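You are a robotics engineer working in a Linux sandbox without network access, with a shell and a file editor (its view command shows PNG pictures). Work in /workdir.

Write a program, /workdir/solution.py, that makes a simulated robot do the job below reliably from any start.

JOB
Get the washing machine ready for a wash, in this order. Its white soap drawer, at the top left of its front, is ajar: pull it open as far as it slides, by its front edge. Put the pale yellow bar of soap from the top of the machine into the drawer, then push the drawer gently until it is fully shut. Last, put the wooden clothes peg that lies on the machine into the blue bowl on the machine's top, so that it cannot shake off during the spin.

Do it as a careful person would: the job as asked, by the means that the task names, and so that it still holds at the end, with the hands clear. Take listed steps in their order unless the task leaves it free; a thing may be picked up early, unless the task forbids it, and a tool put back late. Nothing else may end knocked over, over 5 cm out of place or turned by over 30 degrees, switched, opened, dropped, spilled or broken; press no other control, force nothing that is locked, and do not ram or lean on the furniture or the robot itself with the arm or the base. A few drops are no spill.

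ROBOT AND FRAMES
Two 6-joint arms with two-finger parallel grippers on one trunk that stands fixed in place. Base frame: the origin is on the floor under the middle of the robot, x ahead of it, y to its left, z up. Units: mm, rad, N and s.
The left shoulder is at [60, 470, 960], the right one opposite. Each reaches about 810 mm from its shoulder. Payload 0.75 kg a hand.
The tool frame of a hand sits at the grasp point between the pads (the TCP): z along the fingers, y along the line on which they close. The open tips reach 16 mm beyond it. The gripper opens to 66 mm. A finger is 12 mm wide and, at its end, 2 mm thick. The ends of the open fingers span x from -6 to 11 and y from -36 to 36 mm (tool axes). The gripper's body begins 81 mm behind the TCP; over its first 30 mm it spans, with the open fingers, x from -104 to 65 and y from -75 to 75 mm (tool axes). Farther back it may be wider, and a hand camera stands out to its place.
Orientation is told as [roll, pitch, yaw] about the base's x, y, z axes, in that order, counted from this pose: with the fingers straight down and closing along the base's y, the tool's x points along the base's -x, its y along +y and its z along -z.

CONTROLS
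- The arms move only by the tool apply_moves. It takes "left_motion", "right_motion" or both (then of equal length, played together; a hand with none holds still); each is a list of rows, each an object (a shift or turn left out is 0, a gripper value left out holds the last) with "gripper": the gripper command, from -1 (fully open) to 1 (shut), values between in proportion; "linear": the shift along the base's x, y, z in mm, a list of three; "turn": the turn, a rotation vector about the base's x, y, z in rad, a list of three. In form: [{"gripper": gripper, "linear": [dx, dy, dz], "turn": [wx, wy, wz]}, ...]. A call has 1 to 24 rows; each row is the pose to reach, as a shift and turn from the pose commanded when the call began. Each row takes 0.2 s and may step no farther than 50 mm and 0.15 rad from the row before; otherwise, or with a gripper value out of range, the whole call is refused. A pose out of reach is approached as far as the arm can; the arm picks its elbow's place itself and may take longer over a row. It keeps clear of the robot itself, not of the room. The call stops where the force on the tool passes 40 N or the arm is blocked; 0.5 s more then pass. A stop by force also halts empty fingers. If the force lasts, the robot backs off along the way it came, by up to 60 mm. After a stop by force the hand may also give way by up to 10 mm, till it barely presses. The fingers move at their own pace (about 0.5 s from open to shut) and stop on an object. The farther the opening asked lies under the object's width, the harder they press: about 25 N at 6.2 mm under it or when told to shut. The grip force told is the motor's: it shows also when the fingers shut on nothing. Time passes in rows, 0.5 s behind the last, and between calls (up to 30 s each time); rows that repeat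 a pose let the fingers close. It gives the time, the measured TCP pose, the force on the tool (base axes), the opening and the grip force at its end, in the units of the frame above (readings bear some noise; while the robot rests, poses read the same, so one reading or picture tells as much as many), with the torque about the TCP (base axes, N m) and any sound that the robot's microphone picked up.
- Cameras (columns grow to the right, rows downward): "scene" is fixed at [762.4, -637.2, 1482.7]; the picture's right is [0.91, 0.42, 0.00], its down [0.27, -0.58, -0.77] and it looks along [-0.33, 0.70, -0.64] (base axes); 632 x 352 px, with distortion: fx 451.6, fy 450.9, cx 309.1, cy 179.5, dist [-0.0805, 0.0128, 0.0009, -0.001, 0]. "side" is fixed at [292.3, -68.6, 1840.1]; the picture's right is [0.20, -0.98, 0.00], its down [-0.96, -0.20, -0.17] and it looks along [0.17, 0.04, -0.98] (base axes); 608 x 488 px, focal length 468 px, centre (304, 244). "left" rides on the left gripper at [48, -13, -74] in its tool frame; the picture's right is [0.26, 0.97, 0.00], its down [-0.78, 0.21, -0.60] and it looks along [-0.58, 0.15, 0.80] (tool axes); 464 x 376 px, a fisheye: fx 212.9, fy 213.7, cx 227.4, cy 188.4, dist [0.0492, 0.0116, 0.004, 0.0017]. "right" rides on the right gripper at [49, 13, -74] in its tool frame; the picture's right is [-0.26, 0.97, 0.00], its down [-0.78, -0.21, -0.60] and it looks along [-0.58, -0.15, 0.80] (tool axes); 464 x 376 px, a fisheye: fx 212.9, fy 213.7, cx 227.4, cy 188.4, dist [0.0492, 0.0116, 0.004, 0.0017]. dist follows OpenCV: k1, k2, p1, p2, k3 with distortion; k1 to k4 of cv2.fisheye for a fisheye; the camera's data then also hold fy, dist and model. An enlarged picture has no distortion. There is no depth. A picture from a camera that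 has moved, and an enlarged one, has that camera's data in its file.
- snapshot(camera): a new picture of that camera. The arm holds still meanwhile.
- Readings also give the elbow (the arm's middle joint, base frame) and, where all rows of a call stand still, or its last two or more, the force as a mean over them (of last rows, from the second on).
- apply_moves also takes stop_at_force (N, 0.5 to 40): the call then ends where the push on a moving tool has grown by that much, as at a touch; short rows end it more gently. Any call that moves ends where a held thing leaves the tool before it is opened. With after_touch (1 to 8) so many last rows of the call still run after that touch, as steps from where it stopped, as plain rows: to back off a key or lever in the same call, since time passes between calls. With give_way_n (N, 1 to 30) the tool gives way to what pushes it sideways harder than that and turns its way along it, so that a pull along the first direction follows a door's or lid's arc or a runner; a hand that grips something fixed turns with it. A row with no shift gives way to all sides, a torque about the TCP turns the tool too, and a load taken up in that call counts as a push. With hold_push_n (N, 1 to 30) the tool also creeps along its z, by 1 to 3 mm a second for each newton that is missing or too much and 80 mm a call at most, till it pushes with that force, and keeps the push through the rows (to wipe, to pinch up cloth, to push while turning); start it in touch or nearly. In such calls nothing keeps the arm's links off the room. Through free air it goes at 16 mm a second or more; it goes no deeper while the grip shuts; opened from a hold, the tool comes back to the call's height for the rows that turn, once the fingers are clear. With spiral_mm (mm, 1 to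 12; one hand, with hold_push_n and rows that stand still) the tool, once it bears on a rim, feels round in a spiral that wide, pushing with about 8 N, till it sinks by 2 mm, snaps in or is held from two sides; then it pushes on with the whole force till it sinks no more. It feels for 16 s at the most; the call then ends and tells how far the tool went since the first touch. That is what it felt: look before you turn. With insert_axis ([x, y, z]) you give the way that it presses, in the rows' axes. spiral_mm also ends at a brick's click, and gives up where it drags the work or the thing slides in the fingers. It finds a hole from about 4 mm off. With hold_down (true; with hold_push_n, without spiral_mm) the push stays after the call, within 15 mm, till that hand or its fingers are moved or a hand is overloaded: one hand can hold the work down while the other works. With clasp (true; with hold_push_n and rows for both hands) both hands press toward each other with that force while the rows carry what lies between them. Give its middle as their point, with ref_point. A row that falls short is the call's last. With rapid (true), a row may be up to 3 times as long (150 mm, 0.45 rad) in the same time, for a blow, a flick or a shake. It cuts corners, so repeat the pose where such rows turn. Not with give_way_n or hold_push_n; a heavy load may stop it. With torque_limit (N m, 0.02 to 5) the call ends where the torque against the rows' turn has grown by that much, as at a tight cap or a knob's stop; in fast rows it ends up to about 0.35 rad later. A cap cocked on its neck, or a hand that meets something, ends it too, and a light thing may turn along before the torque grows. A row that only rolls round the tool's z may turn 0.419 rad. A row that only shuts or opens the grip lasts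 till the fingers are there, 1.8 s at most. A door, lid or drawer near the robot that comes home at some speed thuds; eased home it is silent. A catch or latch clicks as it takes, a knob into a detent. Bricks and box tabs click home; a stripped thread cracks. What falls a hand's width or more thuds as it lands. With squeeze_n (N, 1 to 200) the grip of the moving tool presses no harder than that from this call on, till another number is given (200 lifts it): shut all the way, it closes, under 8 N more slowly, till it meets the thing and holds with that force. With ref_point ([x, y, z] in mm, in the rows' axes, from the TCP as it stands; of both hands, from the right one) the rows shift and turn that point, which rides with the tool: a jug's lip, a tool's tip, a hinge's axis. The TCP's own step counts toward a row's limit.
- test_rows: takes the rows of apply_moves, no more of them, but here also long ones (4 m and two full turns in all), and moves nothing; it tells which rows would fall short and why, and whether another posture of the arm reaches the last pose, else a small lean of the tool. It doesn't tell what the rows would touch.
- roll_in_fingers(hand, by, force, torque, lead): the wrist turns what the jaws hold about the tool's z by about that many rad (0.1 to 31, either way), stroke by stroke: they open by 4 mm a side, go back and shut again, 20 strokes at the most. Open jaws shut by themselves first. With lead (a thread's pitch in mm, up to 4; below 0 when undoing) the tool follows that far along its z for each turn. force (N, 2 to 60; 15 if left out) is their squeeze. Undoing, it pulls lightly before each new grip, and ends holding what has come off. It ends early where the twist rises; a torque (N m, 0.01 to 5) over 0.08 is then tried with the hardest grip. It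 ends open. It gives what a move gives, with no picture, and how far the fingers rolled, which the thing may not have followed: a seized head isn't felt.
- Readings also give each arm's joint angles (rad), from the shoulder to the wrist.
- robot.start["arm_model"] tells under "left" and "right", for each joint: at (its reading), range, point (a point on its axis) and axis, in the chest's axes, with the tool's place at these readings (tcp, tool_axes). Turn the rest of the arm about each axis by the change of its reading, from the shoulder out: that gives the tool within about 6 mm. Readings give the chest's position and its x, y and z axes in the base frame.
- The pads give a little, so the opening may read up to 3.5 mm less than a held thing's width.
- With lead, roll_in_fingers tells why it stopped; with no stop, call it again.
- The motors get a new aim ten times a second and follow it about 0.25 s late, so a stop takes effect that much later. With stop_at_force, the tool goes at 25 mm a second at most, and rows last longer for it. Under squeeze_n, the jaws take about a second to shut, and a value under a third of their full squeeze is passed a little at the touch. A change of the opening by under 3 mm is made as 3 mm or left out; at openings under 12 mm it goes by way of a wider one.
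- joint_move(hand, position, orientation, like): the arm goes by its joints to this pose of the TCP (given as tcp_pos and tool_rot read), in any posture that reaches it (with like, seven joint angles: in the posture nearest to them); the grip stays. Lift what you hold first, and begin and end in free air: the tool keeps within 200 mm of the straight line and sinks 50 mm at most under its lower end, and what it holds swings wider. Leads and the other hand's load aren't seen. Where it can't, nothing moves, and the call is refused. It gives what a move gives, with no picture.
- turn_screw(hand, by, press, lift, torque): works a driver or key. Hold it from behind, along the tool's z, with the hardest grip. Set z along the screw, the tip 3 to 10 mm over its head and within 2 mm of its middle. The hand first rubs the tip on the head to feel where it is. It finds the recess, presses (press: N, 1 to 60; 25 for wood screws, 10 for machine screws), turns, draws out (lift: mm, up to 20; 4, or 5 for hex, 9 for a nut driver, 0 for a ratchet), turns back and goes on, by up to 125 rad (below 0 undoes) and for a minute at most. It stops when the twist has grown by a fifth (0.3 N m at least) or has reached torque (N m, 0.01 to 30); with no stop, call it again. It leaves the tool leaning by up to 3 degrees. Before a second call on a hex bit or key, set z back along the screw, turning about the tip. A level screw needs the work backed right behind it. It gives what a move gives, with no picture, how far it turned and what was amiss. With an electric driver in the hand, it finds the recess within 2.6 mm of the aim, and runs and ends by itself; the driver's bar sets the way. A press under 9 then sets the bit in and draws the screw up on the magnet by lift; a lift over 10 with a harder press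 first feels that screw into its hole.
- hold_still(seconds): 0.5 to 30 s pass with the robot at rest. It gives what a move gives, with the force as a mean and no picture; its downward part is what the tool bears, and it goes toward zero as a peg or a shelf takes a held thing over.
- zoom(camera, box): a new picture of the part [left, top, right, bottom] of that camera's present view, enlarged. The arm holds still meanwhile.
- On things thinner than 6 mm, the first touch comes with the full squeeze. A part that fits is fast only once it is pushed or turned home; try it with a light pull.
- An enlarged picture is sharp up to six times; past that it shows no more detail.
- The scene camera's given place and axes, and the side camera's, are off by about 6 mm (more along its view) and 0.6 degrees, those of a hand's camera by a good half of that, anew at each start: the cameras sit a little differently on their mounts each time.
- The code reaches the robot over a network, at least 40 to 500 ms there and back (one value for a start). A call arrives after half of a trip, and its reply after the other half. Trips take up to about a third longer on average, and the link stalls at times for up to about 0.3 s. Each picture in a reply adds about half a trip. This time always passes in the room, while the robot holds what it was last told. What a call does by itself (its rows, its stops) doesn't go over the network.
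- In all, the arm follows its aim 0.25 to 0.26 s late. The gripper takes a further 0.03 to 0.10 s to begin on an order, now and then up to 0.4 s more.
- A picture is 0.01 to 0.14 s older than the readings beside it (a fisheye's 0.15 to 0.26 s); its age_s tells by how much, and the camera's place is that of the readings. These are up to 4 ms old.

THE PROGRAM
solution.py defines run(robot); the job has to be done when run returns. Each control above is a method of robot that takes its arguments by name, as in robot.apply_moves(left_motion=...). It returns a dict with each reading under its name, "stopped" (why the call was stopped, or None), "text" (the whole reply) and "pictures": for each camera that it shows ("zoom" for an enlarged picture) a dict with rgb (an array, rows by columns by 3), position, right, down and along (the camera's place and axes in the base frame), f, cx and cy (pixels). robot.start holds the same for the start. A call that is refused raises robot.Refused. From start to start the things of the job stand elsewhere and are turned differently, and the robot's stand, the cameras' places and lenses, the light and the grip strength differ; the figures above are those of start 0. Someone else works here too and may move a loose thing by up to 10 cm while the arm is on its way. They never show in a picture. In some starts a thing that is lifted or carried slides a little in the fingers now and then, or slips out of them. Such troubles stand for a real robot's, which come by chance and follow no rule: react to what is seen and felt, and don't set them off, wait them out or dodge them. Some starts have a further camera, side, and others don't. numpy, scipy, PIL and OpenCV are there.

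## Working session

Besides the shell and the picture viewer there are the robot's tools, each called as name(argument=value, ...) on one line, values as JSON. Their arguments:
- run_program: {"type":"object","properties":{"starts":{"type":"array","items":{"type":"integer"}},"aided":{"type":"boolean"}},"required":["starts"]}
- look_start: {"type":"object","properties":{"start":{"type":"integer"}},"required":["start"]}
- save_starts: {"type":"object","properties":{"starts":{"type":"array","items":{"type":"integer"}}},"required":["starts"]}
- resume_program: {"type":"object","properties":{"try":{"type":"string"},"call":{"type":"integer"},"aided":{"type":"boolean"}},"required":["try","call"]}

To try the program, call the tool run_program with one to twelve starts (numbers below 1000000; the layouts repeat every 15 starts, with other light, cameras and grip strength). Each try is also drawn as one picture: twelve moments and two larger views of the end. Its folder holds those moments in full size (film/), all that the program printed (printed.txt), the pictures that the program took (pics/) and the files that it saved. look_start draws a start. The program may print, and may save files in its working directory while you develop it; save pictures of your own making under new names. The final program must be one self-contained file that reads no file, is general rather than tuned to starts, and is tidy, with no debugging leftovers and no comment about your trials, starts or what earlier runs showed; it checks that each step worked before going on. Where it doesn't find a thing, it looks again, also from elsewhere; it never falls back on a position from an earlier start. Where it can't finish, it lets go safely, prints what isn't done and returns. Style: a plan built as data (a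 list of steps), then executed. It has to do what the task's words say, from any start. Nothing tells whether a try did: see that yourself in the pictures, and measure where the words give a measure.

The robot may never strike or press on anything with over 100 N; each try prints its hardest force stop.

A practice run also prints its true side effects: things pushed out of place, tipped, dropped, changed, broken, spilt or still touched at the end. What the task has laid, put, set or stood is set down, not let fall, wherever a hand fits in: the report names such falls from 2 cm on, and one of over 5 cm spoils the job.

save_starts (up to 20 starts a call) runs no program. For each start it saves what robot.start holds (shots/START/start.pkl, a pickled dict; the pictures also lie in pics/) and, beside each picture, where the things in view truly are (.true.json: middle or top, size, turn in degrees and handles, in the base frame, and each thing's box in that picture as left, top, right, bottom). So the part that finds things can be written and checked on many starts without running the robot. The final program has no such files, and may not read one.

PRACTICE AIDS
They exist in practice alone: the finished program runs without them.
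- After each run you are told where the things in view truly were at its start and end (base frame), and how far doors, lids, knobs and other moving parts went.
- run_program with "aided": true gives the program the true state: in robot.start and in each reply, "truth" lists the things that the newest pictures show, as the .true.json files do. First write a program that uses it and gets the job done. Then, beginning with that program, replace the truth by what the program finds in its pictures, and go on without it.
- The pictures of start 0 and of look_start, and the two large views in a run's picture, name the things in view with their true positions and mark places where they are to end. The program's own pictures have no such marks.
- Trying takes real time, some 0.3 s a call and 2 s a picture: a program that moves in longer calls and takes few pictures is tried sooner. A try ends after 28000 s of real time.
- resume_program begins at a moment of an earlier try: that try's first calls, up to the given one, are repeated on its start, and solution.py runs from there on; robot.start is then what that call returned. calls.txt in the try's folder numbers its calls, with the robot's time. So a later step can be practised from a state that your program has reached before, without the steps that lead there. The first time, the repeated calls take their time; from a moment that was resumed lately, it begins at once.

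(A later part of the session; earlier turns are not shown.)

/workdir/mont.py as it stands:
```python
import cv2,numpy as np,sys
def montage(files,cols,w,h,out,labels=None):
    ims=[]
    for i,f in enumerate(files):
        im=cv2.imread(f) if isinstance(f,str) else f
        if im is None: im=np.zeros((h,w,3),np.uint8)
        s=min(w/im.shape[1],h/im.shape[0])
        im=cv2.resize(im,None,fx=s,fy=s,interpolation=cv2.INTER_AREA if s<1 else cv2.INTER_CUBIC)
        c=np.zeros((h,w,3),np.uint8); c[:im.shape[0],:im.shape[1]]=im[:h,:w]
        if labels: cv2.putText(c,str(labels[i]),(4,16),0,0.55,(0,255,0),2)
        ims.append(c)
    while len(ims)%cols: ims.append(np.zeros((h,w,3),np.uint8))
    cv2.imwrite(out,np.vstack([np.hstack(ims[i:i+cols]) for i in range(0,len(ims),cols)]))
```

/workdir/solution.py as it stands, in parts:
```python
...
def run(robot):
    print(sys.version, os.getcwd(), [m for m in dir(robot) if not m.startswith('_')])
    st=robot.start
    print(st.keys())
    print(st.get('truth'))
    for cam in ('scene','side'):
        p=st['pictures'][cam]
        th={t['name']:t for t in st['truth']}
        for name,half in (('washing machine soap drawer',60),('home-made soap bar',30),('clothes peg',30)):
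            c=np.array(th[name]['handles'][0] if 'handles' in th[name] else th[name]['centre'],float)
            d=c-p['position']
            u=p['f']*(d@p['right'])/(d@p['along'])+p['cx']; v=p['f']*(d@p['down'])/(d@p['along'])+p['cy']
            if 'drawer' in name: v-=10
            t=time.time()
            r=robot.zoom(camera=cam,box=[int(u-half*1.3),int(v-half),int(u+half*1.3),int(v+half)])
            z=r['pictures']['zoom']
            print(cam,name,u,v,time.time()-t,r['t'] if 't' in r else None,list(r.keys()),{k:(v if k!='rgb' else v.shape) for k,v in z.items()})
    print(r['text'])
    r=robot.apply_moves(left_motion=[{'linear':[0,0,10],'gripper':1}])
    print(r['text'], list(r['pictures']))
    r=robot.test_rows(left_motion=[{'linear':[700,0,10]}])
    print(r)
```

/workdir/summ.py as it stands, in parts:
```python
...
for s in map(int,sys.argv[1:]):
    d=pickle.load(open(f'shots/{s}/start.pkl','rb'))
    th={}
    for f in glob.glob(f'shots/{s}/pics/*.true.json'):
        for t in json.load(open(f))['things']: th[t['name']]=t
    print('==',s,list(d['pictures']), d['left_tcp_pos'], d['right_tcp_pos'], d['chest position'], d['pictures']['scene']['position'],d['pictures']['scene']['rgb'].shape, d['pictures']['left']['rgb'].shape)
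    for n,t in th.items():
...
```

View /workdir/view/z.png

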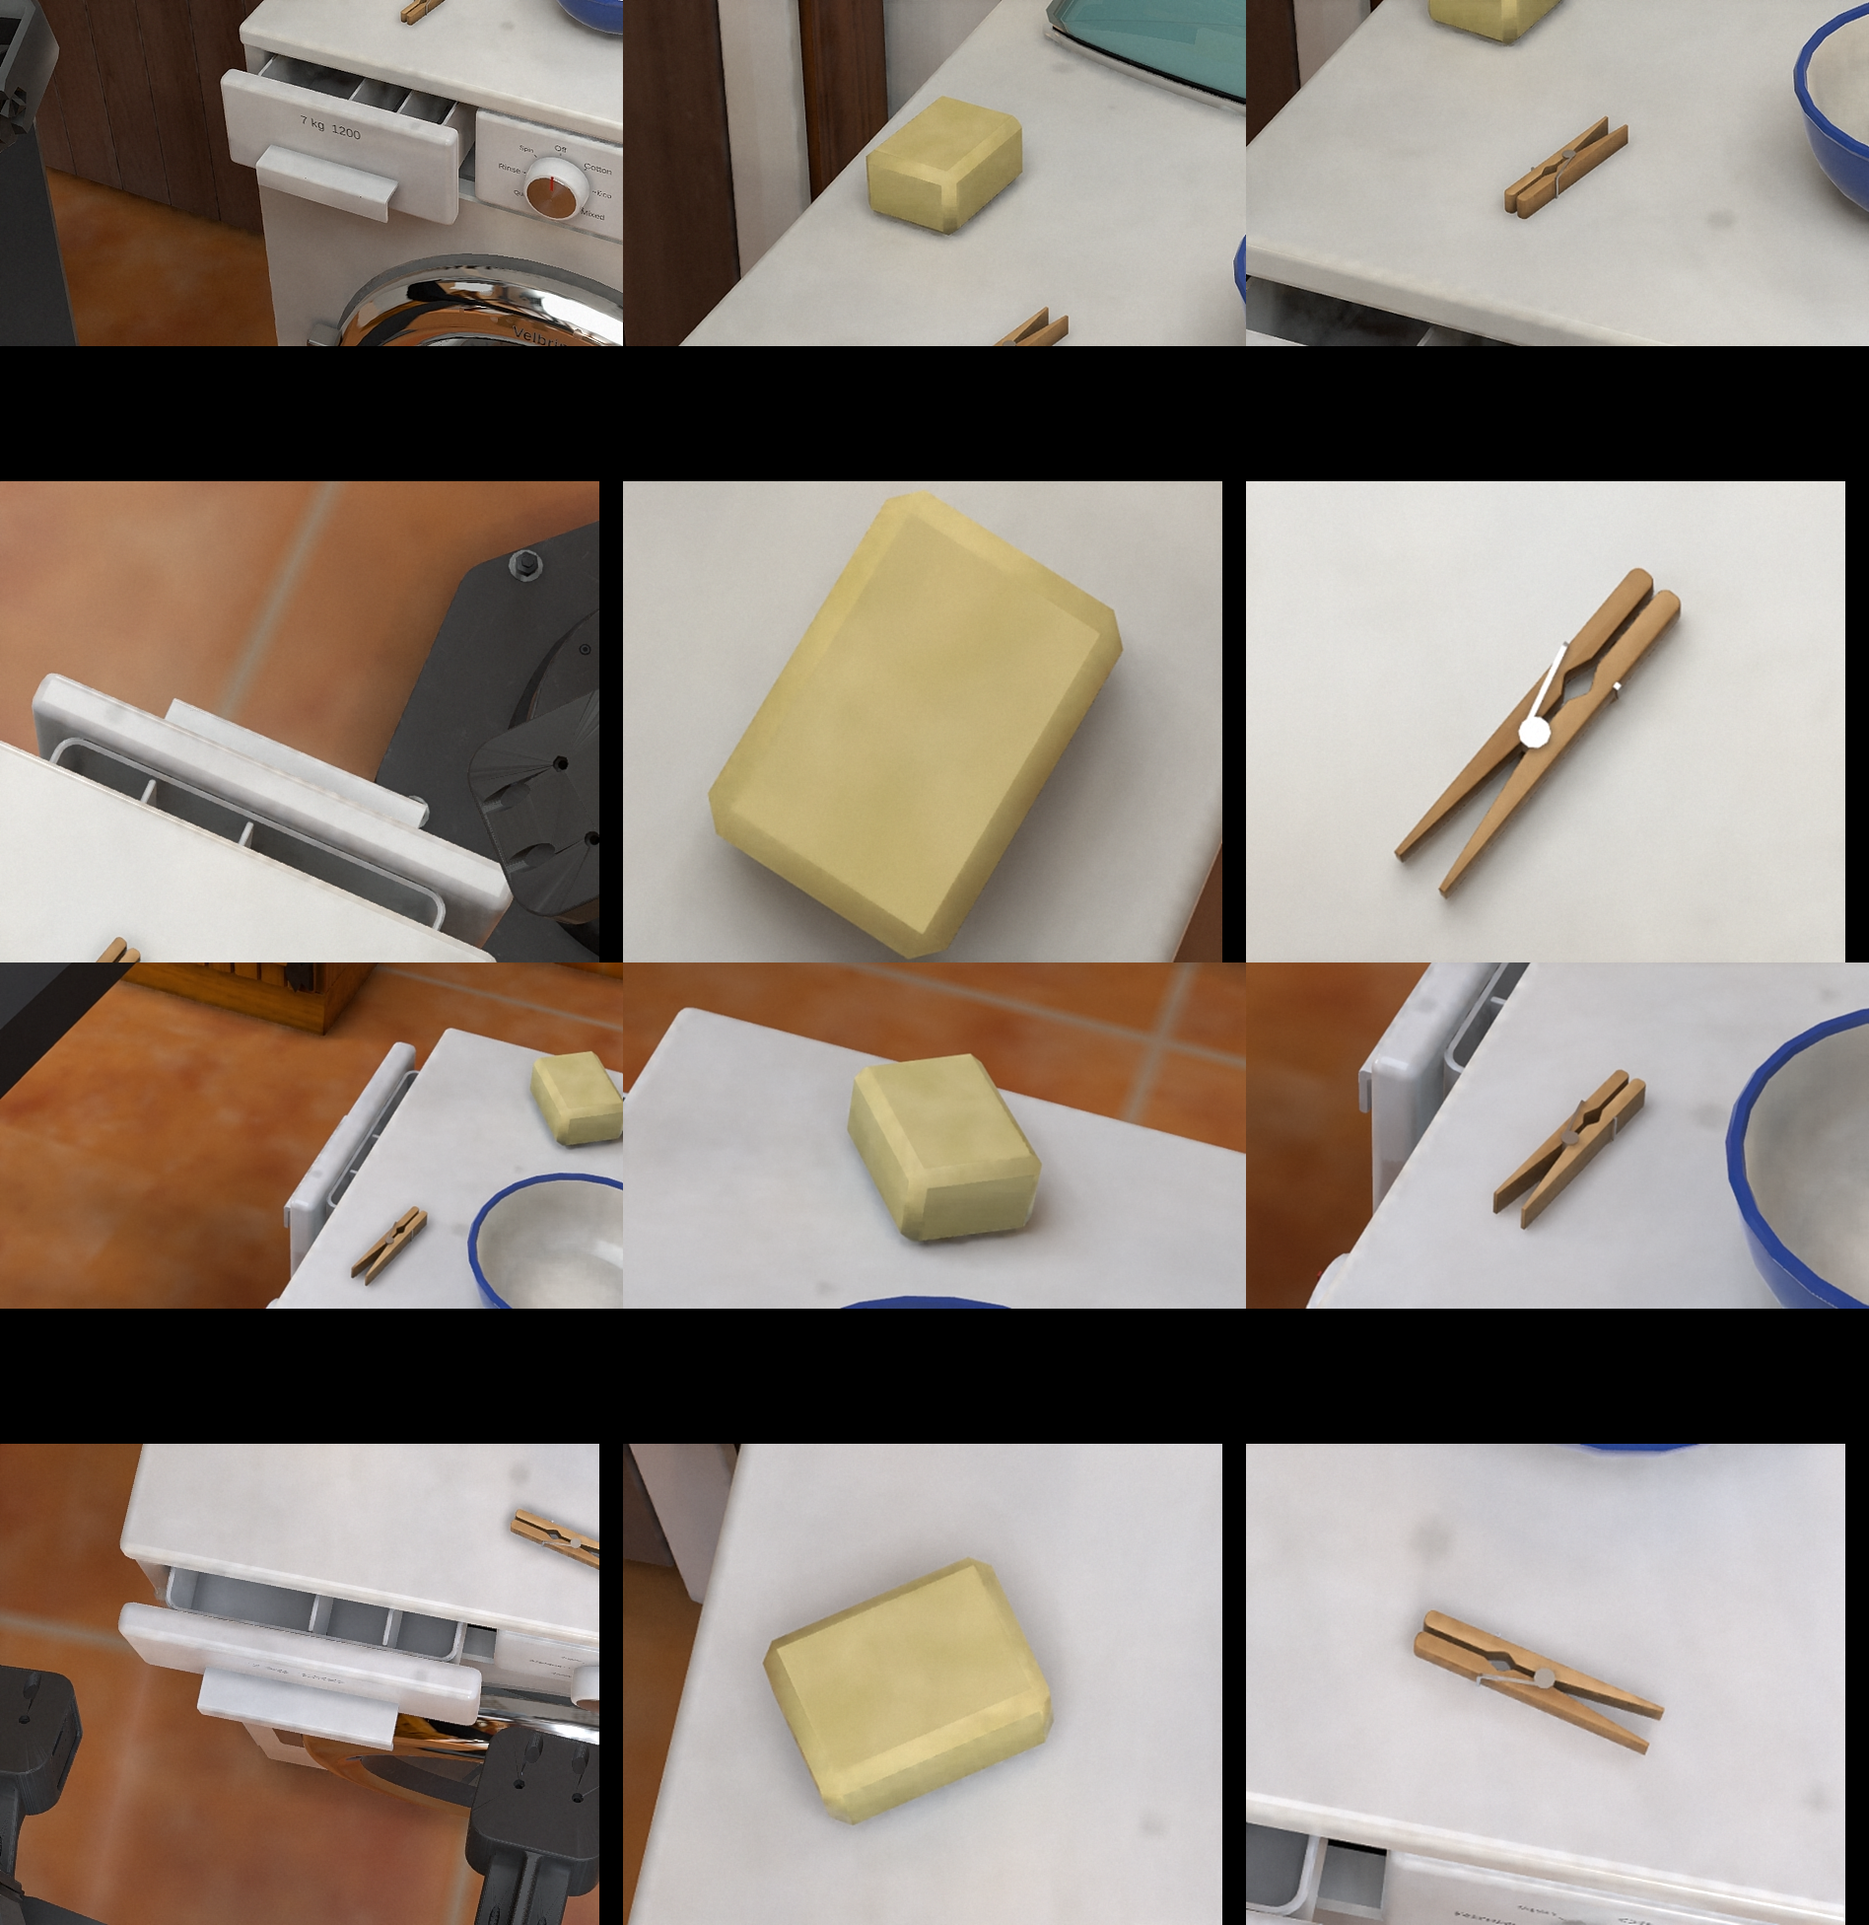

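```bash
cd /workdir; cat > geo.py <<'E'
import numpy as np, cv2, json, pickle, glob
from scipy.spatial.transform import Rotation as Rot
from scipy.optimize import least_squares
def loadpic(path):
    d=json.load(open(path.replace('.png','.json')))
    d={k:(np.array(v,float) if isinstance(v,list) else v) for k,v in d.items()}
    d['rgb']=cv2.imread(path)[:,:,::-1].copy()
    return d
def camR(p):
    M=np.array([p['right'],p['down'],p['along']],float).T
    u,_,vt=np.linalg.svd(M); return u@vt
def proj_c(p,Q):
    Q=np.atleast_2d(Q); fy=p.get('fy',p['f']); m=p.get('model')
    if m=='fisheye':
        r=np.hypot(Q[:,0],Q[:,1])+1e-9; t=np.arctan2(r,Q[:,2]); k=p['dist']; t2=t*t
        s=t*(1+t2*(k[0]+t2*(k[1]+t2*(k[2]+t2*k[3]))))/r
        x,y=Q[:,0]*s,Q[:,1]*s
    else:
        x,y=Q[:,0]/Q[:,2],Q[:,1]/Q[:,2]
        if m=='radial':
            k1,k2,p1,p2,k3=p['dist']; r2=x*x+y*y; g=1+r2*(k1+r2*(k2+r2*k3))
            x,y=x*g+2*p1*x*y+p2*(r2+2*x*x), y*g+p1*(r2+2*y*y)+2*p2*x*y
    return np.stack([p['f']*x+p['cx'],fy*y+p['cy']],1)
def proj(p,P,R=None,t=None):
    R=camR(p) if R is None else R; t=p['position'] if t is None else t
    return proj_c(p,(np.atleast_2d(P)-t)@R)
def ray_c(p,uv):
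    uv=np.atleast_2d(uv).astype(float); fy=p.get('fy',p['f']); m=p.get('model')
    x=(uv[:,0]-p['cx'])/p['f']; y=(uv[:,1]-p['cy'])/fy
    if m=='fisheye':
        d=np.hypot(x,y)+1e-9; t=d.copy(); k=p['dist']
        for _ in range(20):
            t2=t*t; t=d/(1+t2*(k[0]+t2*(k[1]+t2*(k[2]+t2*k[3]))))
        return np.stack([np.sin(t)*x/d,np.sin(t)*y/d,np.cos(t)],1)
    if m=='radial':
        xy=cv2.undistortPoints(np.stack([x,y],1)[:,None],np.eye(3),np.array(p['dist'],float))[:,0]; x,y=xy.T
    v=np.stack([x,y,np.ones_like(x)],1); return v/np.linalg.norm(v,axis=1,keepdims=True)
def onplane(p,uv,z):
    d=ray_c(p,uv)@camR(p).T
    return p['position']+d*((z-p['position'][2])/d[:,2])[:,None]
def rectify(p,z,x0,x1,y0,y1,s,T=None):
    xs=np.arange(x1,x0,-s); ys=np.arange(y1,y0,-s)
    X,Y=np.meshgrid(xs,ys,indexing='ij'); P=np.stack([X.ravel(),Y.ravel(),np.full(X.size,float(z))],1)
    if T is not None: P=P@T[0].T+T[1]
    uv=proj(p,P).astype(np.float32).reshape(X.shape+(2,))
    return cv2.remap(p['rgb'],uv[...,0],uv[...,1],cv2.INTER_LINEAR)
def truth(s):
    th={}
    for f in glob.glob(f'shots/{s}/pics/*.true.json'):
        for t in json.load(open(f))['things']: th[t['name']]=t
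    return th
def start(s): return pickle.load(open(f'shots/{s}/start.pkl','rb'))
def Rz(a): return Rot.from_rotvec([0,0,a]).as_matrix()
def mframe(th):
    "frame with origin under the drawer's handle when 40 open (z=0), x into the machine"
    d=th['washing machine soap drawer']; a=np.arctan2(-d['axis'][1],-d['axis'][0])
    R=Rz(a); h=np.array(d['handles'][0]); h[2]=0
    return R,h+R@np.array([d['now']-40,0,0])
E
python3 -c "
from geo import *
acc=[]
for s in range(40):
    d=start(s); T=mframe(truth(s))
    acc.append(rectify(d['pictures']['side'],850,-60,740,-560,180,1.0,T))
m=np.median(acc,0).astype(np.uint8)
m=np.ascontiguousarray(m[:,:,::-1])
g=m[:,:,0].astype(float)
col=g[:,400:500].mean(1); dd=np.diff(col); print('x edges',[(740-i-0.5,round(dd[i],1)) for i in np.argsort(-abs(dd))[:14]])
row=g[500:650].mean(0); dd=np.diff(row); print('y edges',[(180-i-0.5,round(dd[i],1)) for i in np.argsort(-abs(dd))[:14]])
cv2.imwrite('view/a.png',m)
"
```

```text
x edges [(np.float64(64.5), np.float64(-22.9)), (np.float64(65.5), np.float64(-19.9)), (np.float64(66.5), np.float64(-16.2)), (np.float64(62.5), np.float64(-14.3)), (np.float64(63.5), np.float64(-12.2)), (np.float64(67.5), np.float64(-11.6)), (np.float64(520.5), np.float64(10.1)), (np.float64(506.5), np.float64(8.8)), (np.float64(521.5), np.float64(8.7)), (np.float64(61.5), np.float64(-7.9)), (np.float64(519.5), np.float64(7.9)), (np.float64(522.5), np.float64(7.9)), (np.float64(505.5), np.float64(7.2)), (np.float64(523.5), np.float64(6.6))]
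y edges [(np.float64(108.5), np.float64(39.8)), (np.float64(-487.5), np.float64(-39.4)), (np.float64(-486.5), np.float64(-30.4)), (np.float64(107.5), np.float64(21.3)), (np.float64(-485.5), np.float64(-16.2)), (np.float64(109.5), np.float64(15.2)), (np.float64(-524.5), np.float64(-13.5)), (np.float64(-489.5), np.float64(-12.9)), (np.float64(-488.5), np.float64(-11.6)), (np.float64(106.5), np.float64(10.9)), (np.float64(-483.5), np.float64(-9.0)), (np.float64(-523.5), np.float64(-8.8)), (np.float64(103.5), np.float64(7.6)), (np.float64(-482.5), np.float64(-7.2))]
```

View /workdir/view/a.png

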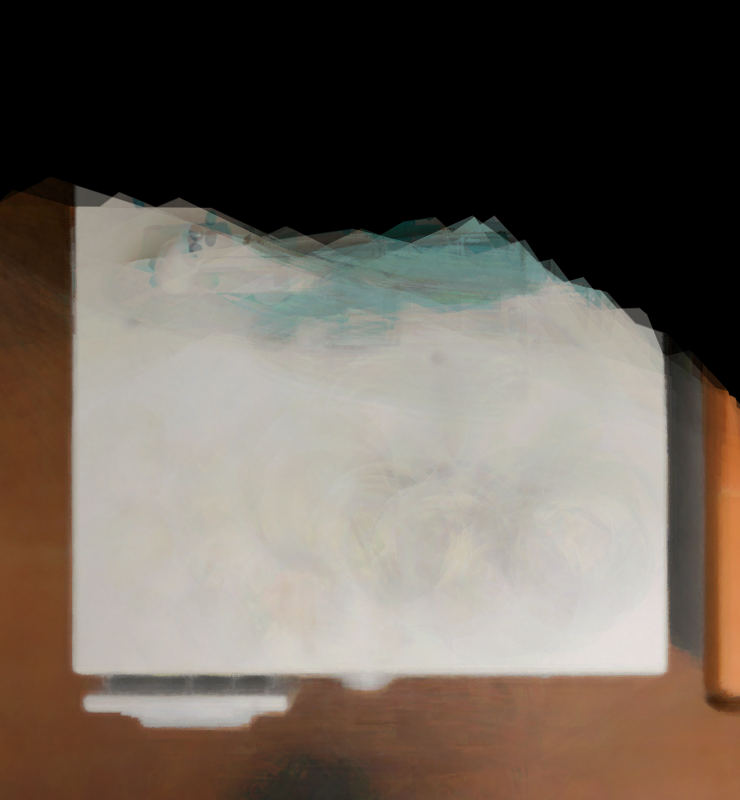

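```bash
cd /workdir; cat > xlib.py <<'E'
import numpy as np, cv2, pickle, time, os, sys
from scipy.spatial.transform import Rotation as Rot
R0=np.diag([-1.,1,-1])
def rv(v): return Rot.from_rotvec(np.array(v,float)).as_matrix()
def Rz(a): return rv([0,0,a])
class X:
    def __init__(s,robot):
        s.r=robot; s.st=dict(robot.start); s.log=[]; s.n=0
        s.th={t['name']:t for t in robot.start.get('truth',[])}
        d=s.th.get('washing machine soap drawer')
        if d:
            a=np.arctan2(-d['axis'][1],-d['axis'][0]); s.a=a; s.MR=Rz(a)
            h=np.array(d['handles'][0],float); h[2]=0; s.Mt=h+s.MR@np.array([64+d['now']-40,107.5,0])
    def m(s,p): return s.MR@np.array(p,float)+s.Mt
    def upd(s,r,what):
        s.n+=1
        s.st.update({k:v for k,v in r.items() if k!='pictures'})
        for t in r.get('truth',[]): s.th[t['name']]=t
        s.log.append((what,{k:v for k,v in s.st.items() if k not in('pictures',)},r.get('pictures',{})))
        return r
    def pose(s,h):
        return np.array(s.st[h+'_tcp_pos'],float), Rot.from_euler('xyz',s.st[h+'_tool_rot']).as_matrix()@R0
    def show(s,h,tag=''):
        st=s.st; print(s.n,tag,'t',st['t'],'p',st[h+'_tcp_pos'],'r',st[h+'_tool_rot'],'F',st[h+'_force'],'o',st[h+'_opening'],'gf',st[h+'_grasp_force'],'q',st[h+'_joint angles'],'STOP' if st['stopped'] else '',st['stopped'] or '')
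    def rel(s,h,d,w=(0,0,0),g=None,step=35,rstep=.12,tag='',hold=0,**k):
        d=np.array(d,float); w=np.array(w,float)
        n=int(max(1,np.ceil(np.linalg.norm(d)/step),np.ceil(np.linalg.norm(w)/rstep)))
        i=0
        while i<n:
            m=min(24-hold,n-i)
            rows=[{'linear':list(map(float,d*(j+1)/n)),'turn':list(map(float,w*(j+1)/n))} for j in range(m)]
            rows+=[dict(rows[-1]) for _ in range(hold)]
            if g is not None:
                for r in rows: r['gripper']=float(g)
            r=s.upd(s.r.apply_moves(**{h+'_motion':rows},**k),('move',h,d*m/n,w*m/n,g,k)); i+=m
            if r['stopped']: break
        s.show(h,tag); return r
    def to(s,h,p,R,it=1,**k):
        for _ in range(it):
            p0,Rc=s.pose(h)
            r=s.rel(h,np.array(p)-p0,Rot.from_matrix(R@Rc.T).as_rotvec(),**k)
            p0,Rc=s.pose(h); print('     err',np.round(p0-p,1),np.round(np.degrees(Rot.from_matrix(Rc@R.T).as_rotvec()),1))
        return r
    def snap(s,c): return s.upd(s.r.snapshot(camera=c),('snap',c))['pictures'][c]
    def zoom(s,c,P,mm):
        p=s.r.start['pictures'][c]; d=np.array(P)-p['position']; z=d@p['along']
        u=p['f']*(d@p['right'])/z+p['cx']; v=p['f']*(d@p['down'])/z+p['cy']; hh=p['f']*mm/z; H,W=p['rgb'].shape[:2]; hw=hh*W/H
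        u=np.clip(u,hw,W-hw); v=np.clip(v,hh,H-hh)
        return s.upd(s.r.zoom(camera=c,box=[int(u-hw),int(v-hh),int(u+hw),int(v+hh)]),('zoom',c))['pictures']['zoom']
    def save(s): pickle.dump(s.log,open('log.pkl','wb'))
E
cat > body.py <<'E'
def run(robot):
    x=X(robot); h='left'
    try:
        D=lambda yaw,lean=(0,0,0): x.MR@rv(lean)@Rz(np.radians(yaw))@R0
        # finger profiles
        P=x.m([20,-60,1020]); c=robot.start['pictures']['scene']['position']
        v=P-c; v/=np.linalg.norm(v); z=np.array([0,0,-1.]); z=z-v*(z@v); z/=np.linalg.norm(z)
        if abs(x.a)>.1:
            R=np.array([v,np.cross(z,v),z]).T
            x.to(h,P,R,it=2); x.zoom('scene',P-z*45,85)
            R=np.array([np.cross(v,z),v,z]).T
            x.to(h,P,R,it=2); x.zoom('scene',P-z*45,85)
        for p,R in (([-60,-100,1050],D(-45)),([-30,-100,960],D(-90)),([-30,-100,900],D(-90)),([-30,-100,880],D(-90,(0,-.3,0))),([-100,-100,900],D(0,(0,-.2,0))),([-100,-20,880],D(-45)),([-100,-160,900],D(-20)),([60,-100,1000],D(-45,(-.3,-.3,0)))):
            x.to(h,x.m(p),R,it=2); x.snap(h)
        for d in ([2,0,0],[2,0,0],[2,0,0],[-2,0,0],[-2,0,0],[-2,0,0],[0,0,2],[0,0,2],[0,0,2],[0,0,-2],[0,0,-2],[0,0,-2],[0,0,-2],[0,0,-2],[0,0,0],[0,0,0]):
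            x.rel(h,d,tag=str(d))
        print(x.st['text'])
    finally: x.save()
E
cat xlib.py body.py > solution.py
```

```text
(no output)
```

run_program(starts=[14,3], aided=true)

```text
start 14: the program ran to its end; ended at 56 s after 46 calls; force stops 0; side effects: none; picture: runs/005_start14/film.png
truly, at the start (base frame, mm): washing machine soap drawer middle [461.0, 115.0, 770.0], slid to 40.0 (shut 0.0, open 200.0); home-made soap bar middle [544.0, 276.0, 867.0], turned -143.0 degrees; clothes peg middle [518.0, 132.0, 855.0], turned -150.0 degrees; bowl middle [670.0, 62.0, 877.0], turned -146.0 degrees; washing machine program dial middle [552.0, -49.0, 776.0], turned to -0.0 degrees (shut 0.0, open 315.0)
truly, at the end (base frame, mm): washing machine soap drawer middle [461.0, 115.0, 770.0], slid to 40.0 (shut 0.0, open 200.0); home-made soap bar middle [544.0, 276.0, 867.0], turned -143.0 degrees; clothes peg middle [518.0, 132.0, 855.0], turned -150.0 degrees; bowl middle [670.0, 62.0, 877.0], turned -146.0 degrees; washing machine program dial middle [552.0, -49.0, 776.0], turned to -0.0 degrees (shut 0.0, open 315.0); iron heat dial middle [760.0, 301.0, 929.0], turned to 0.0 degrees (shut 0.0, open 270.0); iron middle [750.0, 311.0, 926.0], turned -45.0 degrees; washing machine power button middle [667.0, -153.0, 760.0], slid to -0.0 (shut 0.0, open 2.0)
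truly, parts that move: washing machine soap drawer slides from 0 (shut) to 200 (open) mm: 40 at the start, 40 to 40 on the way, 40 at the end; washing machine program dial turns from 0 (shut) to 315 (open) degrees: -0 at the start, -0 to -0 on the way, -0 at the end; iron heat dial turns from 0 (shut) to 270 (open) degrees: 0 at the start, 0 to 0 on the way, 0 at the end; washing machine power button slides from 0 (shut) to 2 (open) mm: -0 at the start, -0 to -0 on the way, -0 at the end; washing machine start button slides from 0 (shut) to 2 (open) mm: -0 at the start, -0 to -0 on the way, -0 at the end
4] r [0.002, -0.429, -0.003] F [15.2, -14.2, 2.7] o 65.9 gf 0.1 q [0.798, 0.377, 0.0, 1.3, -0.328, 1.175, 0.876]  
37 [0, 0, 2] t 46.7 p [466.7, 137.6, 1003.3] r [0.003, -0.428, -0.005] F [12.9, -11.6, -0.3] o 65.9 gf 0.1 q [0.799, 0.377, 0.0, 1.3, -0.328, 1.176, 0.876]  
38 [0, 0, 2] t 47.7 p [466.1, 138.4, 1003.2] r [0.007, -0.426, -0.005] F [7.5, -8.0, -3.4] o 65.9 gf 0.2 q [0.799, 0.377, 0.0, 1.3, -0.328, 1.182, 0.876]  
39 [0, 0, 2] t 48.8 p [465.4, 139.4, 1003.1] r [0.01, -0.422, -0.005] F [-1.3, 3.5, -8.0] o 65.9 gf 0.1 q [0.799, 0.375, 0.0, 1.3, -0.328, 1.189, 0.876]  
40 [0, 0, -2] t 49.9 p [465.6, 139.0, 1003.9] r [0.009, -0.424, -0.005] F [7.8, -7.2, 0.0] o 65.9 gf 0.1 q [0.799, 0.375, 0.0, 1.3, -0.328, 1.187, 0.876]  
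41 [0, 0, -2] t 50.9 p [465.8, 138.8, 1004.2] r [0.007, -0.424, -0.005] F [6.2, -7.0, -1.2] o 65.9 gf 0.0 q [0.799, 0.375, 0.0, 1.3, -0.328, 1.185, 0.876]  
42 [0, 0, -2] t 51.8 p [466.0, 138.1, 1003.5] r [0.004, -0.428, -0.004] F [14.5, -14.3, 4.4] o 65.9 gf 0.0 q [0.799, 0.375, 0.0, 1.304, -0.328, 1.176, 0.878]  
43 [0, 0, -2] t 52.8 p [465.7, 138.3, 1002.1] r [0.004, -0.428, -0.004] F [14.1, -14.7, 5.2] o 65.9 gf 0.0 q [0.799, 0.374, 0.0, 1.309, -0.33, 1.171, 0.881]  
44 [0, 0, -2] t 53.8 p [466.0, 137.9, 1002.0] r [0.0, -0.431, -0.003] F [13.6, -13.3, 4.3] o 65.9 gf 0.1 q [0.799, 0.374, 0.0, 1.311, -0.33, 1.168, 0.881]  
45 [0, 0, 0] t 54.8 p [465.9, 138.0, 1001.9] r [0.0, -0.431, -0.003] F [13.3, -11.9, 4.0] o 65.9 gf 0.1 q [0.799, 0.374, 0.0, 1.312, -0.33, 1.168, 0.881]  
46 [0, 0, 0] t 55.8 p [465.8, 138.0, 1001.8] r [0.0, -0.43, -0.003] F [11.9, -11.5, 4.6] o 65.9 gf 0.1 q [0.799, 0.374, 0.0, 1.312, -0.33, 1.168, 0.881]  
t: 55.8
left_tcp_pos: [465.8, 138.0, 1001.8]
left_tool_rot: [0.0, -0.43, -0.003]
left_force: [11.9, -11.5, 4.6]
left_mean force: [12.06, -12.41, 3.84]
left_torque: [0.16, 0.26, 0.05]
left_opening: 65.9
left_grasp_force: 0.1
left_joint angles: [0.799, 0.374, 0.0, 1.312, -0.33, 1.168, 0.881]
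left_elbow: [175.0, 352.0, 1218.0]
right_tcp_pos: [282.2, -65.1, 1089.3]
right_tool_rot: [-0.005, 0.007, 0.002]
right_force: [-0.3, 0.1, -0.2]
right_mean force: [0.14, 0.23, 0.09]
right_torque: [-0.02, -0.01, -0.05]
right_opening: 65.9
right_grasp_force: 0.1
right_joint angles: [1.068, 0.408, 0.0, 0.902, 0.003, 1.84, 1.066]
right_elbow: [143.9, -318.1, 1212.0]
left joints allow a turn about the tool's z of: [3.84, -2.094]
chest position: [0.1, -0.0, 960.0]
chest axes: [[1.0, 0.0, 0.0], [0.0, 1.0, 0.0], [0.0, 0.0, 1.0]]

start 3: the program ran to its end; ended at 36 s after 40 calls; force stops 0; side effects: none; picture: runs/005_start3/film.png
truly, at the start (base frame, mm): washing machine soap drawer middle [507.0, 56.0, 770.0], slid to 40.0 (shut 0.0, open 200.0); home-made soap bar middle [579.0, 87.0, 867.0], turned 23.0 degrees; clothes peg middle [508.0, -80.0, 855.0], turned -6.0 degrees; bowl middle [617.0, -312.0, 877.0], turned -174.0 degrees; washing machine program dial middle [456.0, -125.0, 776.0], turned to -0.0 degrees (shut 0.0, open 315.0)
truly, at the end (base frame, mm): washing machine soap drawer middle [507.0, 56.0, 770.0], slid to 40.0 (shut 0.0, open 200.0); home-made soap bar middle [579.0, 87.0, 867.0], turned 23.0 degrees; clothes peg middle [508.0, -80.0, 855.0], turned -6.0 degrees; bowl middle [617.0, -312.0, 877.0], turned -174.0 degrees; washing machine program dial middle [456.0, -125.0, 776.0], turned to -0.0 degrees (shut 0.0, open 315.0); iron heat dial middle [790.0, -165.0, 929.0], turned to 0.0 degrees (shut 0.0, open 270.0); iron middle [790.0, -150.0, 926.0], turned -90.0 degrees
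truly, parts that move: washing machine soap drawer slides from 0 (shut) to 200 (open) mm: 40 at the start, 40 to 40 on the way, 40 at the end; washing machine program dial turns from 0 (shut) to 315 (open) degrees: -0 at the start, -0 to -0 on the way, -0 at the end; iron heat dial turns from 0 (shut) to 270 (open) degrees: 0 at the start, 0 to 0 on the way, 0 at the end; washing machine power button slides from 0 (shut) to 2 (open) mm: -0 at the start, -0 to -0 on the way, -0 at the end
33, -0.79] F [25.5, -20.1, 7.3] o 65.9 gf 0.0 q [0.693, 0.71, 0.0, 0.742, 0.045, 1.258, -0.103]  
31 [0, 0, 2] t 28.6 p [531.8, 65.4, 1001.3] r [-0.003, -0.43, -0.79] F [5.0, -3.2, -5.0] o 65.9 gf 0.1 q [0.695, 0.71, 0.0, 0.747, 0.045, 1.258, -0.101]  
32 [0, 0, 2] t 29.4 p [531.3, 65.7, 1001.7] r [-0.003, -0.428, -0.791] F [0.5, -0.9, -6.9] o 65.9 gf 0.1 q [0.695, 0.709, 0.0, 0.745, 0.045, 1.264, -0.101]  
33 [0, 0, 2] t 30.2 p [531.1, 65.8, 1005.0] r [-0.003, -0.429, -0.79] F [1.9, -1.5, -6.7] o 65.9 gf 0.0 q [0.695, 0.709, 0.0, 0.737, 0.045, 1.271, -0.101]  
34 [0, 0, -2] t 31.0 p [531.5, 65.6, 1005.5] r [-0.003, -0.431, -0.79] F [24.7, -20.0, 6.6] o 65.9 gf 0.0 q [0.695, 0.709, 0.0, 0.737, 0.045, 1.269, -0.101]  
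35 [0, 0, -2] t 31.8 p [531.1, 66.0, 1002.9] r [-0.003, -0.431, -0.79] F [25.0, -22.2, 5.9] o 65.9 gf 0.1 q [0.695, 0.703, 0.0, 0.754, 0.045, 1.255, -0.101]  
36 [0, 0, -2] t 32.6 p [530.6, 66.4, 1001.9] r [-0.004, -0.433, -0.791] F [25.8, -22.4, 6.1] o 65.9 gf 0.1 q [0.695, 0.698, 0.0, 0.768, 0.045, 1.246, -0.101]  
37 [0, 0, -2] t 33.4 p [530.9, 66.1, 1000.5] r [-0.004, -0.435, -0.789] F [24.8, -20.7, 6.4] o 65.9 gf 0.2 q [0.695, 0.696, 0.0, 0.773, 0.045, 1.239, -0.101]  
38 [0, 0, -2] t 34.3 p [531.0, 66.0, 998.5] r [-0.004, -0.435, -0.789] F [25.3, -20.5, 6.8] o 65.9 gf 0.2 q [0.695, 0.696, 0.0, 0.782, 0.045, 1.232, -0.101]  
39 [0, 0, 0] t 35.1 p [530.9, 66.0, 998.6] r [-0.004, -0.435, -0.789] F [23.6, -19.9, 6.3] o 65.9 gf 0.0 q [0.695, 0.696, 0.0, 0.782, 0.045, 1.232, -0.101]  
40 [0, 0, 0] t 35.9 p [530.8, 66.0, 998.7] r [-0.004, -0.435, -0.789] F [22.5, -17.4, 4.7] o 65.9 gf 0.0 q [0.695, 0.696, 0.0, 0.782, 0.045, 1.232, -0.101]  
t: 35.9
left_tcp_pos: [530.8, 66.0, 998.7]
left_tool_rot: [-0.004, -0.435, -0.789]
left_force: [22.5, -17.4, 4.7]
left_mean force: [22.93, -18.69, 5.61]
left_torque: [0.15, 0.24, -0.03]
left_opening: 65.9
left_grasp_force: 0.0
left_joint angles: [0.695, 0.696, 0.0, 0.782, 0.045, 1.232, -0.101]
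left_elbow: [243.1, 316.8, 1151.9]
right_tcp_pos: [262.5, -123.5, 1089.5]
right_tool_rot: [-0.01, 0.007, 0.002]
right_force: [-0.3, 0.7, 0.1]
right_mean force: [-0.2, -0.35, 0.06]
right_torque: [-0.02, -0.01, 0.0]
right_opening: 65.9
right_grasp_force: 0.2
right_joint angles: [1.042, 0.162, 0.0, 1.267, 0.002, 1.726, 1.04]
right_elbow: [113.9, -378.2, 1247.2]
left joints allow a turn about the tool's z of: [2.967, -3.142]
chest position: [-0.0, 0.1, 960.0]
chest axes: [[1.0, 0.0, 0.0], [0.0, 1.0, 0.0], [0.0, 0.0, 1.0]]
```

```bash
cd /workdir; head -50 runs/005_start14/printed.txt | cut -c1-190; python3 -c "
from mont import *
import glob
f=sorted(glob.glob('runs/005_start14/pics/*zoom*.png'))
montage(f,2,948,528,'view/z.png')
f=sorted(glob.glob('runs/005_start3/pics/*left*.png'))[1:]
montage(f,3,603,489,'view/a.png')
"
```

```text
1  t 3.9 p [406.9, 137.2, 1018.9] r [-0.032, -0.483, -1.802] F [-16.8, 9.4, -7.2] o 65.9 gf 0.1 q [0.578, 0.311, 0.0, 1.367, 0.476, 1.347, -1.312]  
     err [-1.9  0.2 -1.1] [ 0.6  1.5 -0. ]
2  t 5.0 p [410.6, 135.3, 1019.3] r [-0.003, -0.489, -1.826] F [6.7, -4.2, 5.4] o 65.9 gf 0.1 q [0.578, 0.312, 0.0, 1.363, 0.476, 1.332, -1.335]  
     err [ 1.8 -1.7 -0.7] [-0.1  0.2 -0.6]
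4  t 9.2 p [408.7, 140.3, 1012.9] r [-0.456, 0.018, -0.246] F [-8.0, 5.1, -6.8] o 65.9 gf 0.0 q [0.581, 0.312, 0.0, 1.375, 0.447, 1.337, 0.258]  
     err [-0.1  3.3 -7.1] [ 2.   0.6 -0. ]
5  t 10.2 p [408.3, 136.6, 1015.8] r [-0.476, 0.019, -0.244] F [-3.1, 2.8, -6.0] o 65.9 gf 0.1 q [0.581, 0.312, 0.0, 1.372, 0.468, 1.333, 0.258]  
     err [-0.5 -0.4 -4.2] [0.9 0.9 0.1]
7  t 12.5 p [381.4, 52.3, 1059.7] r [-0.007, -0.031, -0.028] F [-16.3, 21.0, -11.6] o 65.9 gf 0.1 q [0.923, 0.744, 0.0, 0.421, -0.021, 1.953, 0.885]  
     err [0.9 0.2 9.7] [-0.4 -1.8 -1.6]
8  t 13.9 p [380.2, 50.6, 1049.5] r [0.002, 0.0, 0.0] F [-7.1, 9.6, -4.1] o 65.9 gf 0.1 q [0.92, 0.759, 0.0, 0.426, 0.0, 1.958, 0.918]  
     err [-0.3 -1.5 -0.5] [ 0.1 -0.  -0. ]
10  t 16.5 p [399.5, 74.0, 945.9] r [-0.012, 0.033, -0.773] F [19.7, -24.0, 4.0] o 65.9 gf 0.0 q [0.857, 0.649, 0.0, 0.979, 0.014, 1.545, 0.082]  
     err [ -2.2   0.7 -14.1] [0.8 1.8 0.7]
11  t 17.8 p [402.8, 73.0, 954.4] r [-0.007, 0.016, -0.792] F [-1.8, -0.1, -8.2] o 65.9 gf 0.1 q [0.855, 0.644, 0.0, 0.96, 0.009, 1.553, 0.063]  
     err [ 1.1 -0.3 -5.6] [ 0.4  0.9 -0.4]
13  t 19.5 p [400.7, 74.3, 907.2] r [0.006, -0.012, -0.785] F [17.5, -20.3, 0.8] o 65.9 gf 0.0 q [0.862, 0.635, 0.0, 1.136, -0.005, 1.36, 0.079]  
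     err [-1.   1.   7.2] [-0.2 -0.7  0. ]
14  t 20.5 p [400.2, 73.2, 905.8] r [-0.001, -0.016, -0.784] F [5.3, -7.4, -0.5] o 65.9 gf 0.0 q [0.862, 0.634, 0.0, 1.141, 0.0, 1.351, 0.079]  
     err [-1.5 -0.1  5.8] [-0.7 -0.6  0.1]
16  t 22.4 p [403.4, 74.9, 888.9] r [0.288, -0.012, -0.801] F [-13.0, 20.1, -2.5] o 65.9 gf 0.0 q [0.963, 0.689, 0.0, 1.129, -0.293, 1.368, 0.229]  
     err [1.7 1.6 8.9] [-1.   0.  -0.9]
17  t 23.4 p [402.6, 74.7, 881.2] r [0.307, -0.007, -0.785] F [-11.0, 15.7, 0.4] o 65.9 gf 0.1 q [0.97, 0.705, 0.0, 1.129, -0.309, 1.37, 0.257]  
     err [0.9 1.4 1.2] [ 0.  -0.6  0. ]
19  t 27.4 p [353.3, 22.8, 899.0] r [0.019, -0.218, 0.783] F [-13.8, 25.5, -3.0] o 65.9 gf 0.0 q [1.065, 0.771, 0.0, 0.932, -0.202, 1.518, 1.869]  
     err [ 1.1 -1.  -1. ] [1.5 0.  0.1]
20  t 28.3 p [351.3, 22.1, 889.6] r [0.019, -0.21, 0.787] F [11.5, -20.8, 1.9] o 65.9 gf 0.1 q [1.066, 0.771, 0.0, 0.96, -0.195, 1.489, 1.878]  
     err [ -0.9  -1.7 -10.4] [1.2 0.3 0.3]
22  t 31.0 p [295.2, 81.2, 880.3] r [0.003, 0.033, 0.012] F [10.0, -18.3, -1.7] o 65.9 gf 0.1 q [1.016, 0.454, 0.0, 1.539, 0.03, 1.169, 1.014]  
     err [-0.5  0.8  0.3] [0.2 1.9 0.7]
23  t 32.0 p [296.0, 81.2, 880.0] r [-0.002, 0.01, -0.004] F [10.8, -16.6, -1.3] o 65.9 gf 0.1 q [1.021, 0.445, 0.0, 1.557, 0.01, 1.145, 1.012]  
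     err [0.3 0.8 0. ] [-0.1  0.6 -0.2]
25  t 34.4 p [391.5, -17.8, 904.4] r [-0.007, -0.021, 0.421] F [-9.5, 13.3, -1.7] o 65.9 gf 0.1 q [0.981, 1.093, 0.0, 0.281, -0.019, 1.758, 1.396]  
     err [-3.2  0.8  4.4] [ 0.1 -1.3 -0.9]
26  t 35.5 p [393.8, -18.3, 905.8] r [-0.016, -0.016, 0.431] F [-7.5, 9.8, 0.8] o 65.9 gf 0.0 q [0.976, 1.103, 0.0, 0.255, -0.012, 1.766, 1.403]  
     err [-0.9  0.3  5.8] [-0.4 -1.2 -0.3]
28  t 38.0 p [466.6, 133.7, 986.3] r [0.007, -0.391, 0.0] F [15.0, -16.4, 4.3] o 65.9 gf 0.2 q [0.796, 0.414, 0.0, 1.29, -0.304, 1.18, 0.876]  
     err [  1.2  -3.3 -13.7] [0.4 1.9 0.2]
29  t 39.2 p [467.1, 139.0, 999.7] r [0.004, -0.424, -0.005] F [14.0, -13.8, 1.8] o 65.9 gf 0.1 q [0.796, 0.38, 0.0, 1.307, -0.325, 1.171, 0.874]  
     err [ 1.7  2.  -0.3] [ 0.2  0.  -0.2]
31 [2, 0, 0] t 40.6 p [467.0, 139.0, 1000.0] r [0.005, -0.426, -0.005] F [3.1, -2.2, -5.6] o 65.9 gf 0.1 q [0.796, 0.379, 0.0, 1.307, -0.328, 1.171, 0.876]  
32 [2, 0, 0] t 41.6 p [467.5, 139.5, 1000.6] r [0.005, -0.426, -0.004] F [-0.7, -1.7, -4.4] o 65.9 gf 0.2 q [0.794, 0.379, 0.0, 1.307, -0.328, 1.171, 0.876]  
33 [2, 0, 0] t 42.7 p [469.3, 139.3, 1003.9] r [0.002, -0.431, -0.004] F [-7.8, 8.7, -8.5] o 65.9 gf 0.1 q [0.792, 0.379, 0.0, 1.299, -0.328, 1.173, 0.873]  
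34 [-2, 0, 0] t 43.7 p [469.9, 139.2, 1004.4] r [0.0, -0.433, -0.001] F [-0.6, 0.7, -4.4] o 65.9 gf 0.0 q [0.792, 0.379, 0.0, 1.297, -0.328, 1.175, 0.873]  
35 [-2, 0, 0] t 44.7 p [469.5, 138.7, 1004.6] r [0.0, -0.433, -0.003] F [8.2, -6.3, 0.7] o 65.9 gf 0.0 q [0.794, 0.377, 0.0, 1.295, -0.328, 1.175, 0.873]  
36 [-2, 0, 0] t 45.7 p [467.3, 137.8, 1003.4] r [0.002, -0.429, -0.003] F [15.2, -14.2, 2.7] o 65.9 gf 0.1 q [0.798, 0.377, 0.0, 1.3, -0.328, 1.175, 0.876]  
37 [0, 0, 2] t 46.7 p [466.7, 137.6, 1003.3] r [0.003, -0.428, -0.005] F [12.9, -11.6, -0.3] o 65.9 gf 0.1 q [0.799, 0.377, 0.0, 1.3, -0.328, 1.176, 0.876]  
38 [0, 0, 2] t 47.7 p [466.1, 138.4, 1003.2] r [0.007, -0.426, -0.005] F [7.5, -8.0, -3.4] o 65.9 gf 0.2 q [0.799, 0.377, 0.0, 1.3, -0.328, 1.182, 0.876]  
39 [0, 0, 2] t 48.8 p [465.4, 139.4, 1003.1] r [0.01, -0.422, -0.005] F [-1.3, 3.5, -8.0] o 65.9 gf 0.1 q [0.799, 0.375, 0.0, 1.3, -0.328, 1.189, 0.876]  
40 [0, 0, -2] t 49.9 p [465.6, 139.0, 1003.9] r [0.009, -0.424, -0.005] F [7.8, -7.2, 0.0] o 65.9 gf 0.1 q [0.799, 0.375, 0.0, 1.3, -0.328, 1.187, 0.876]  
```

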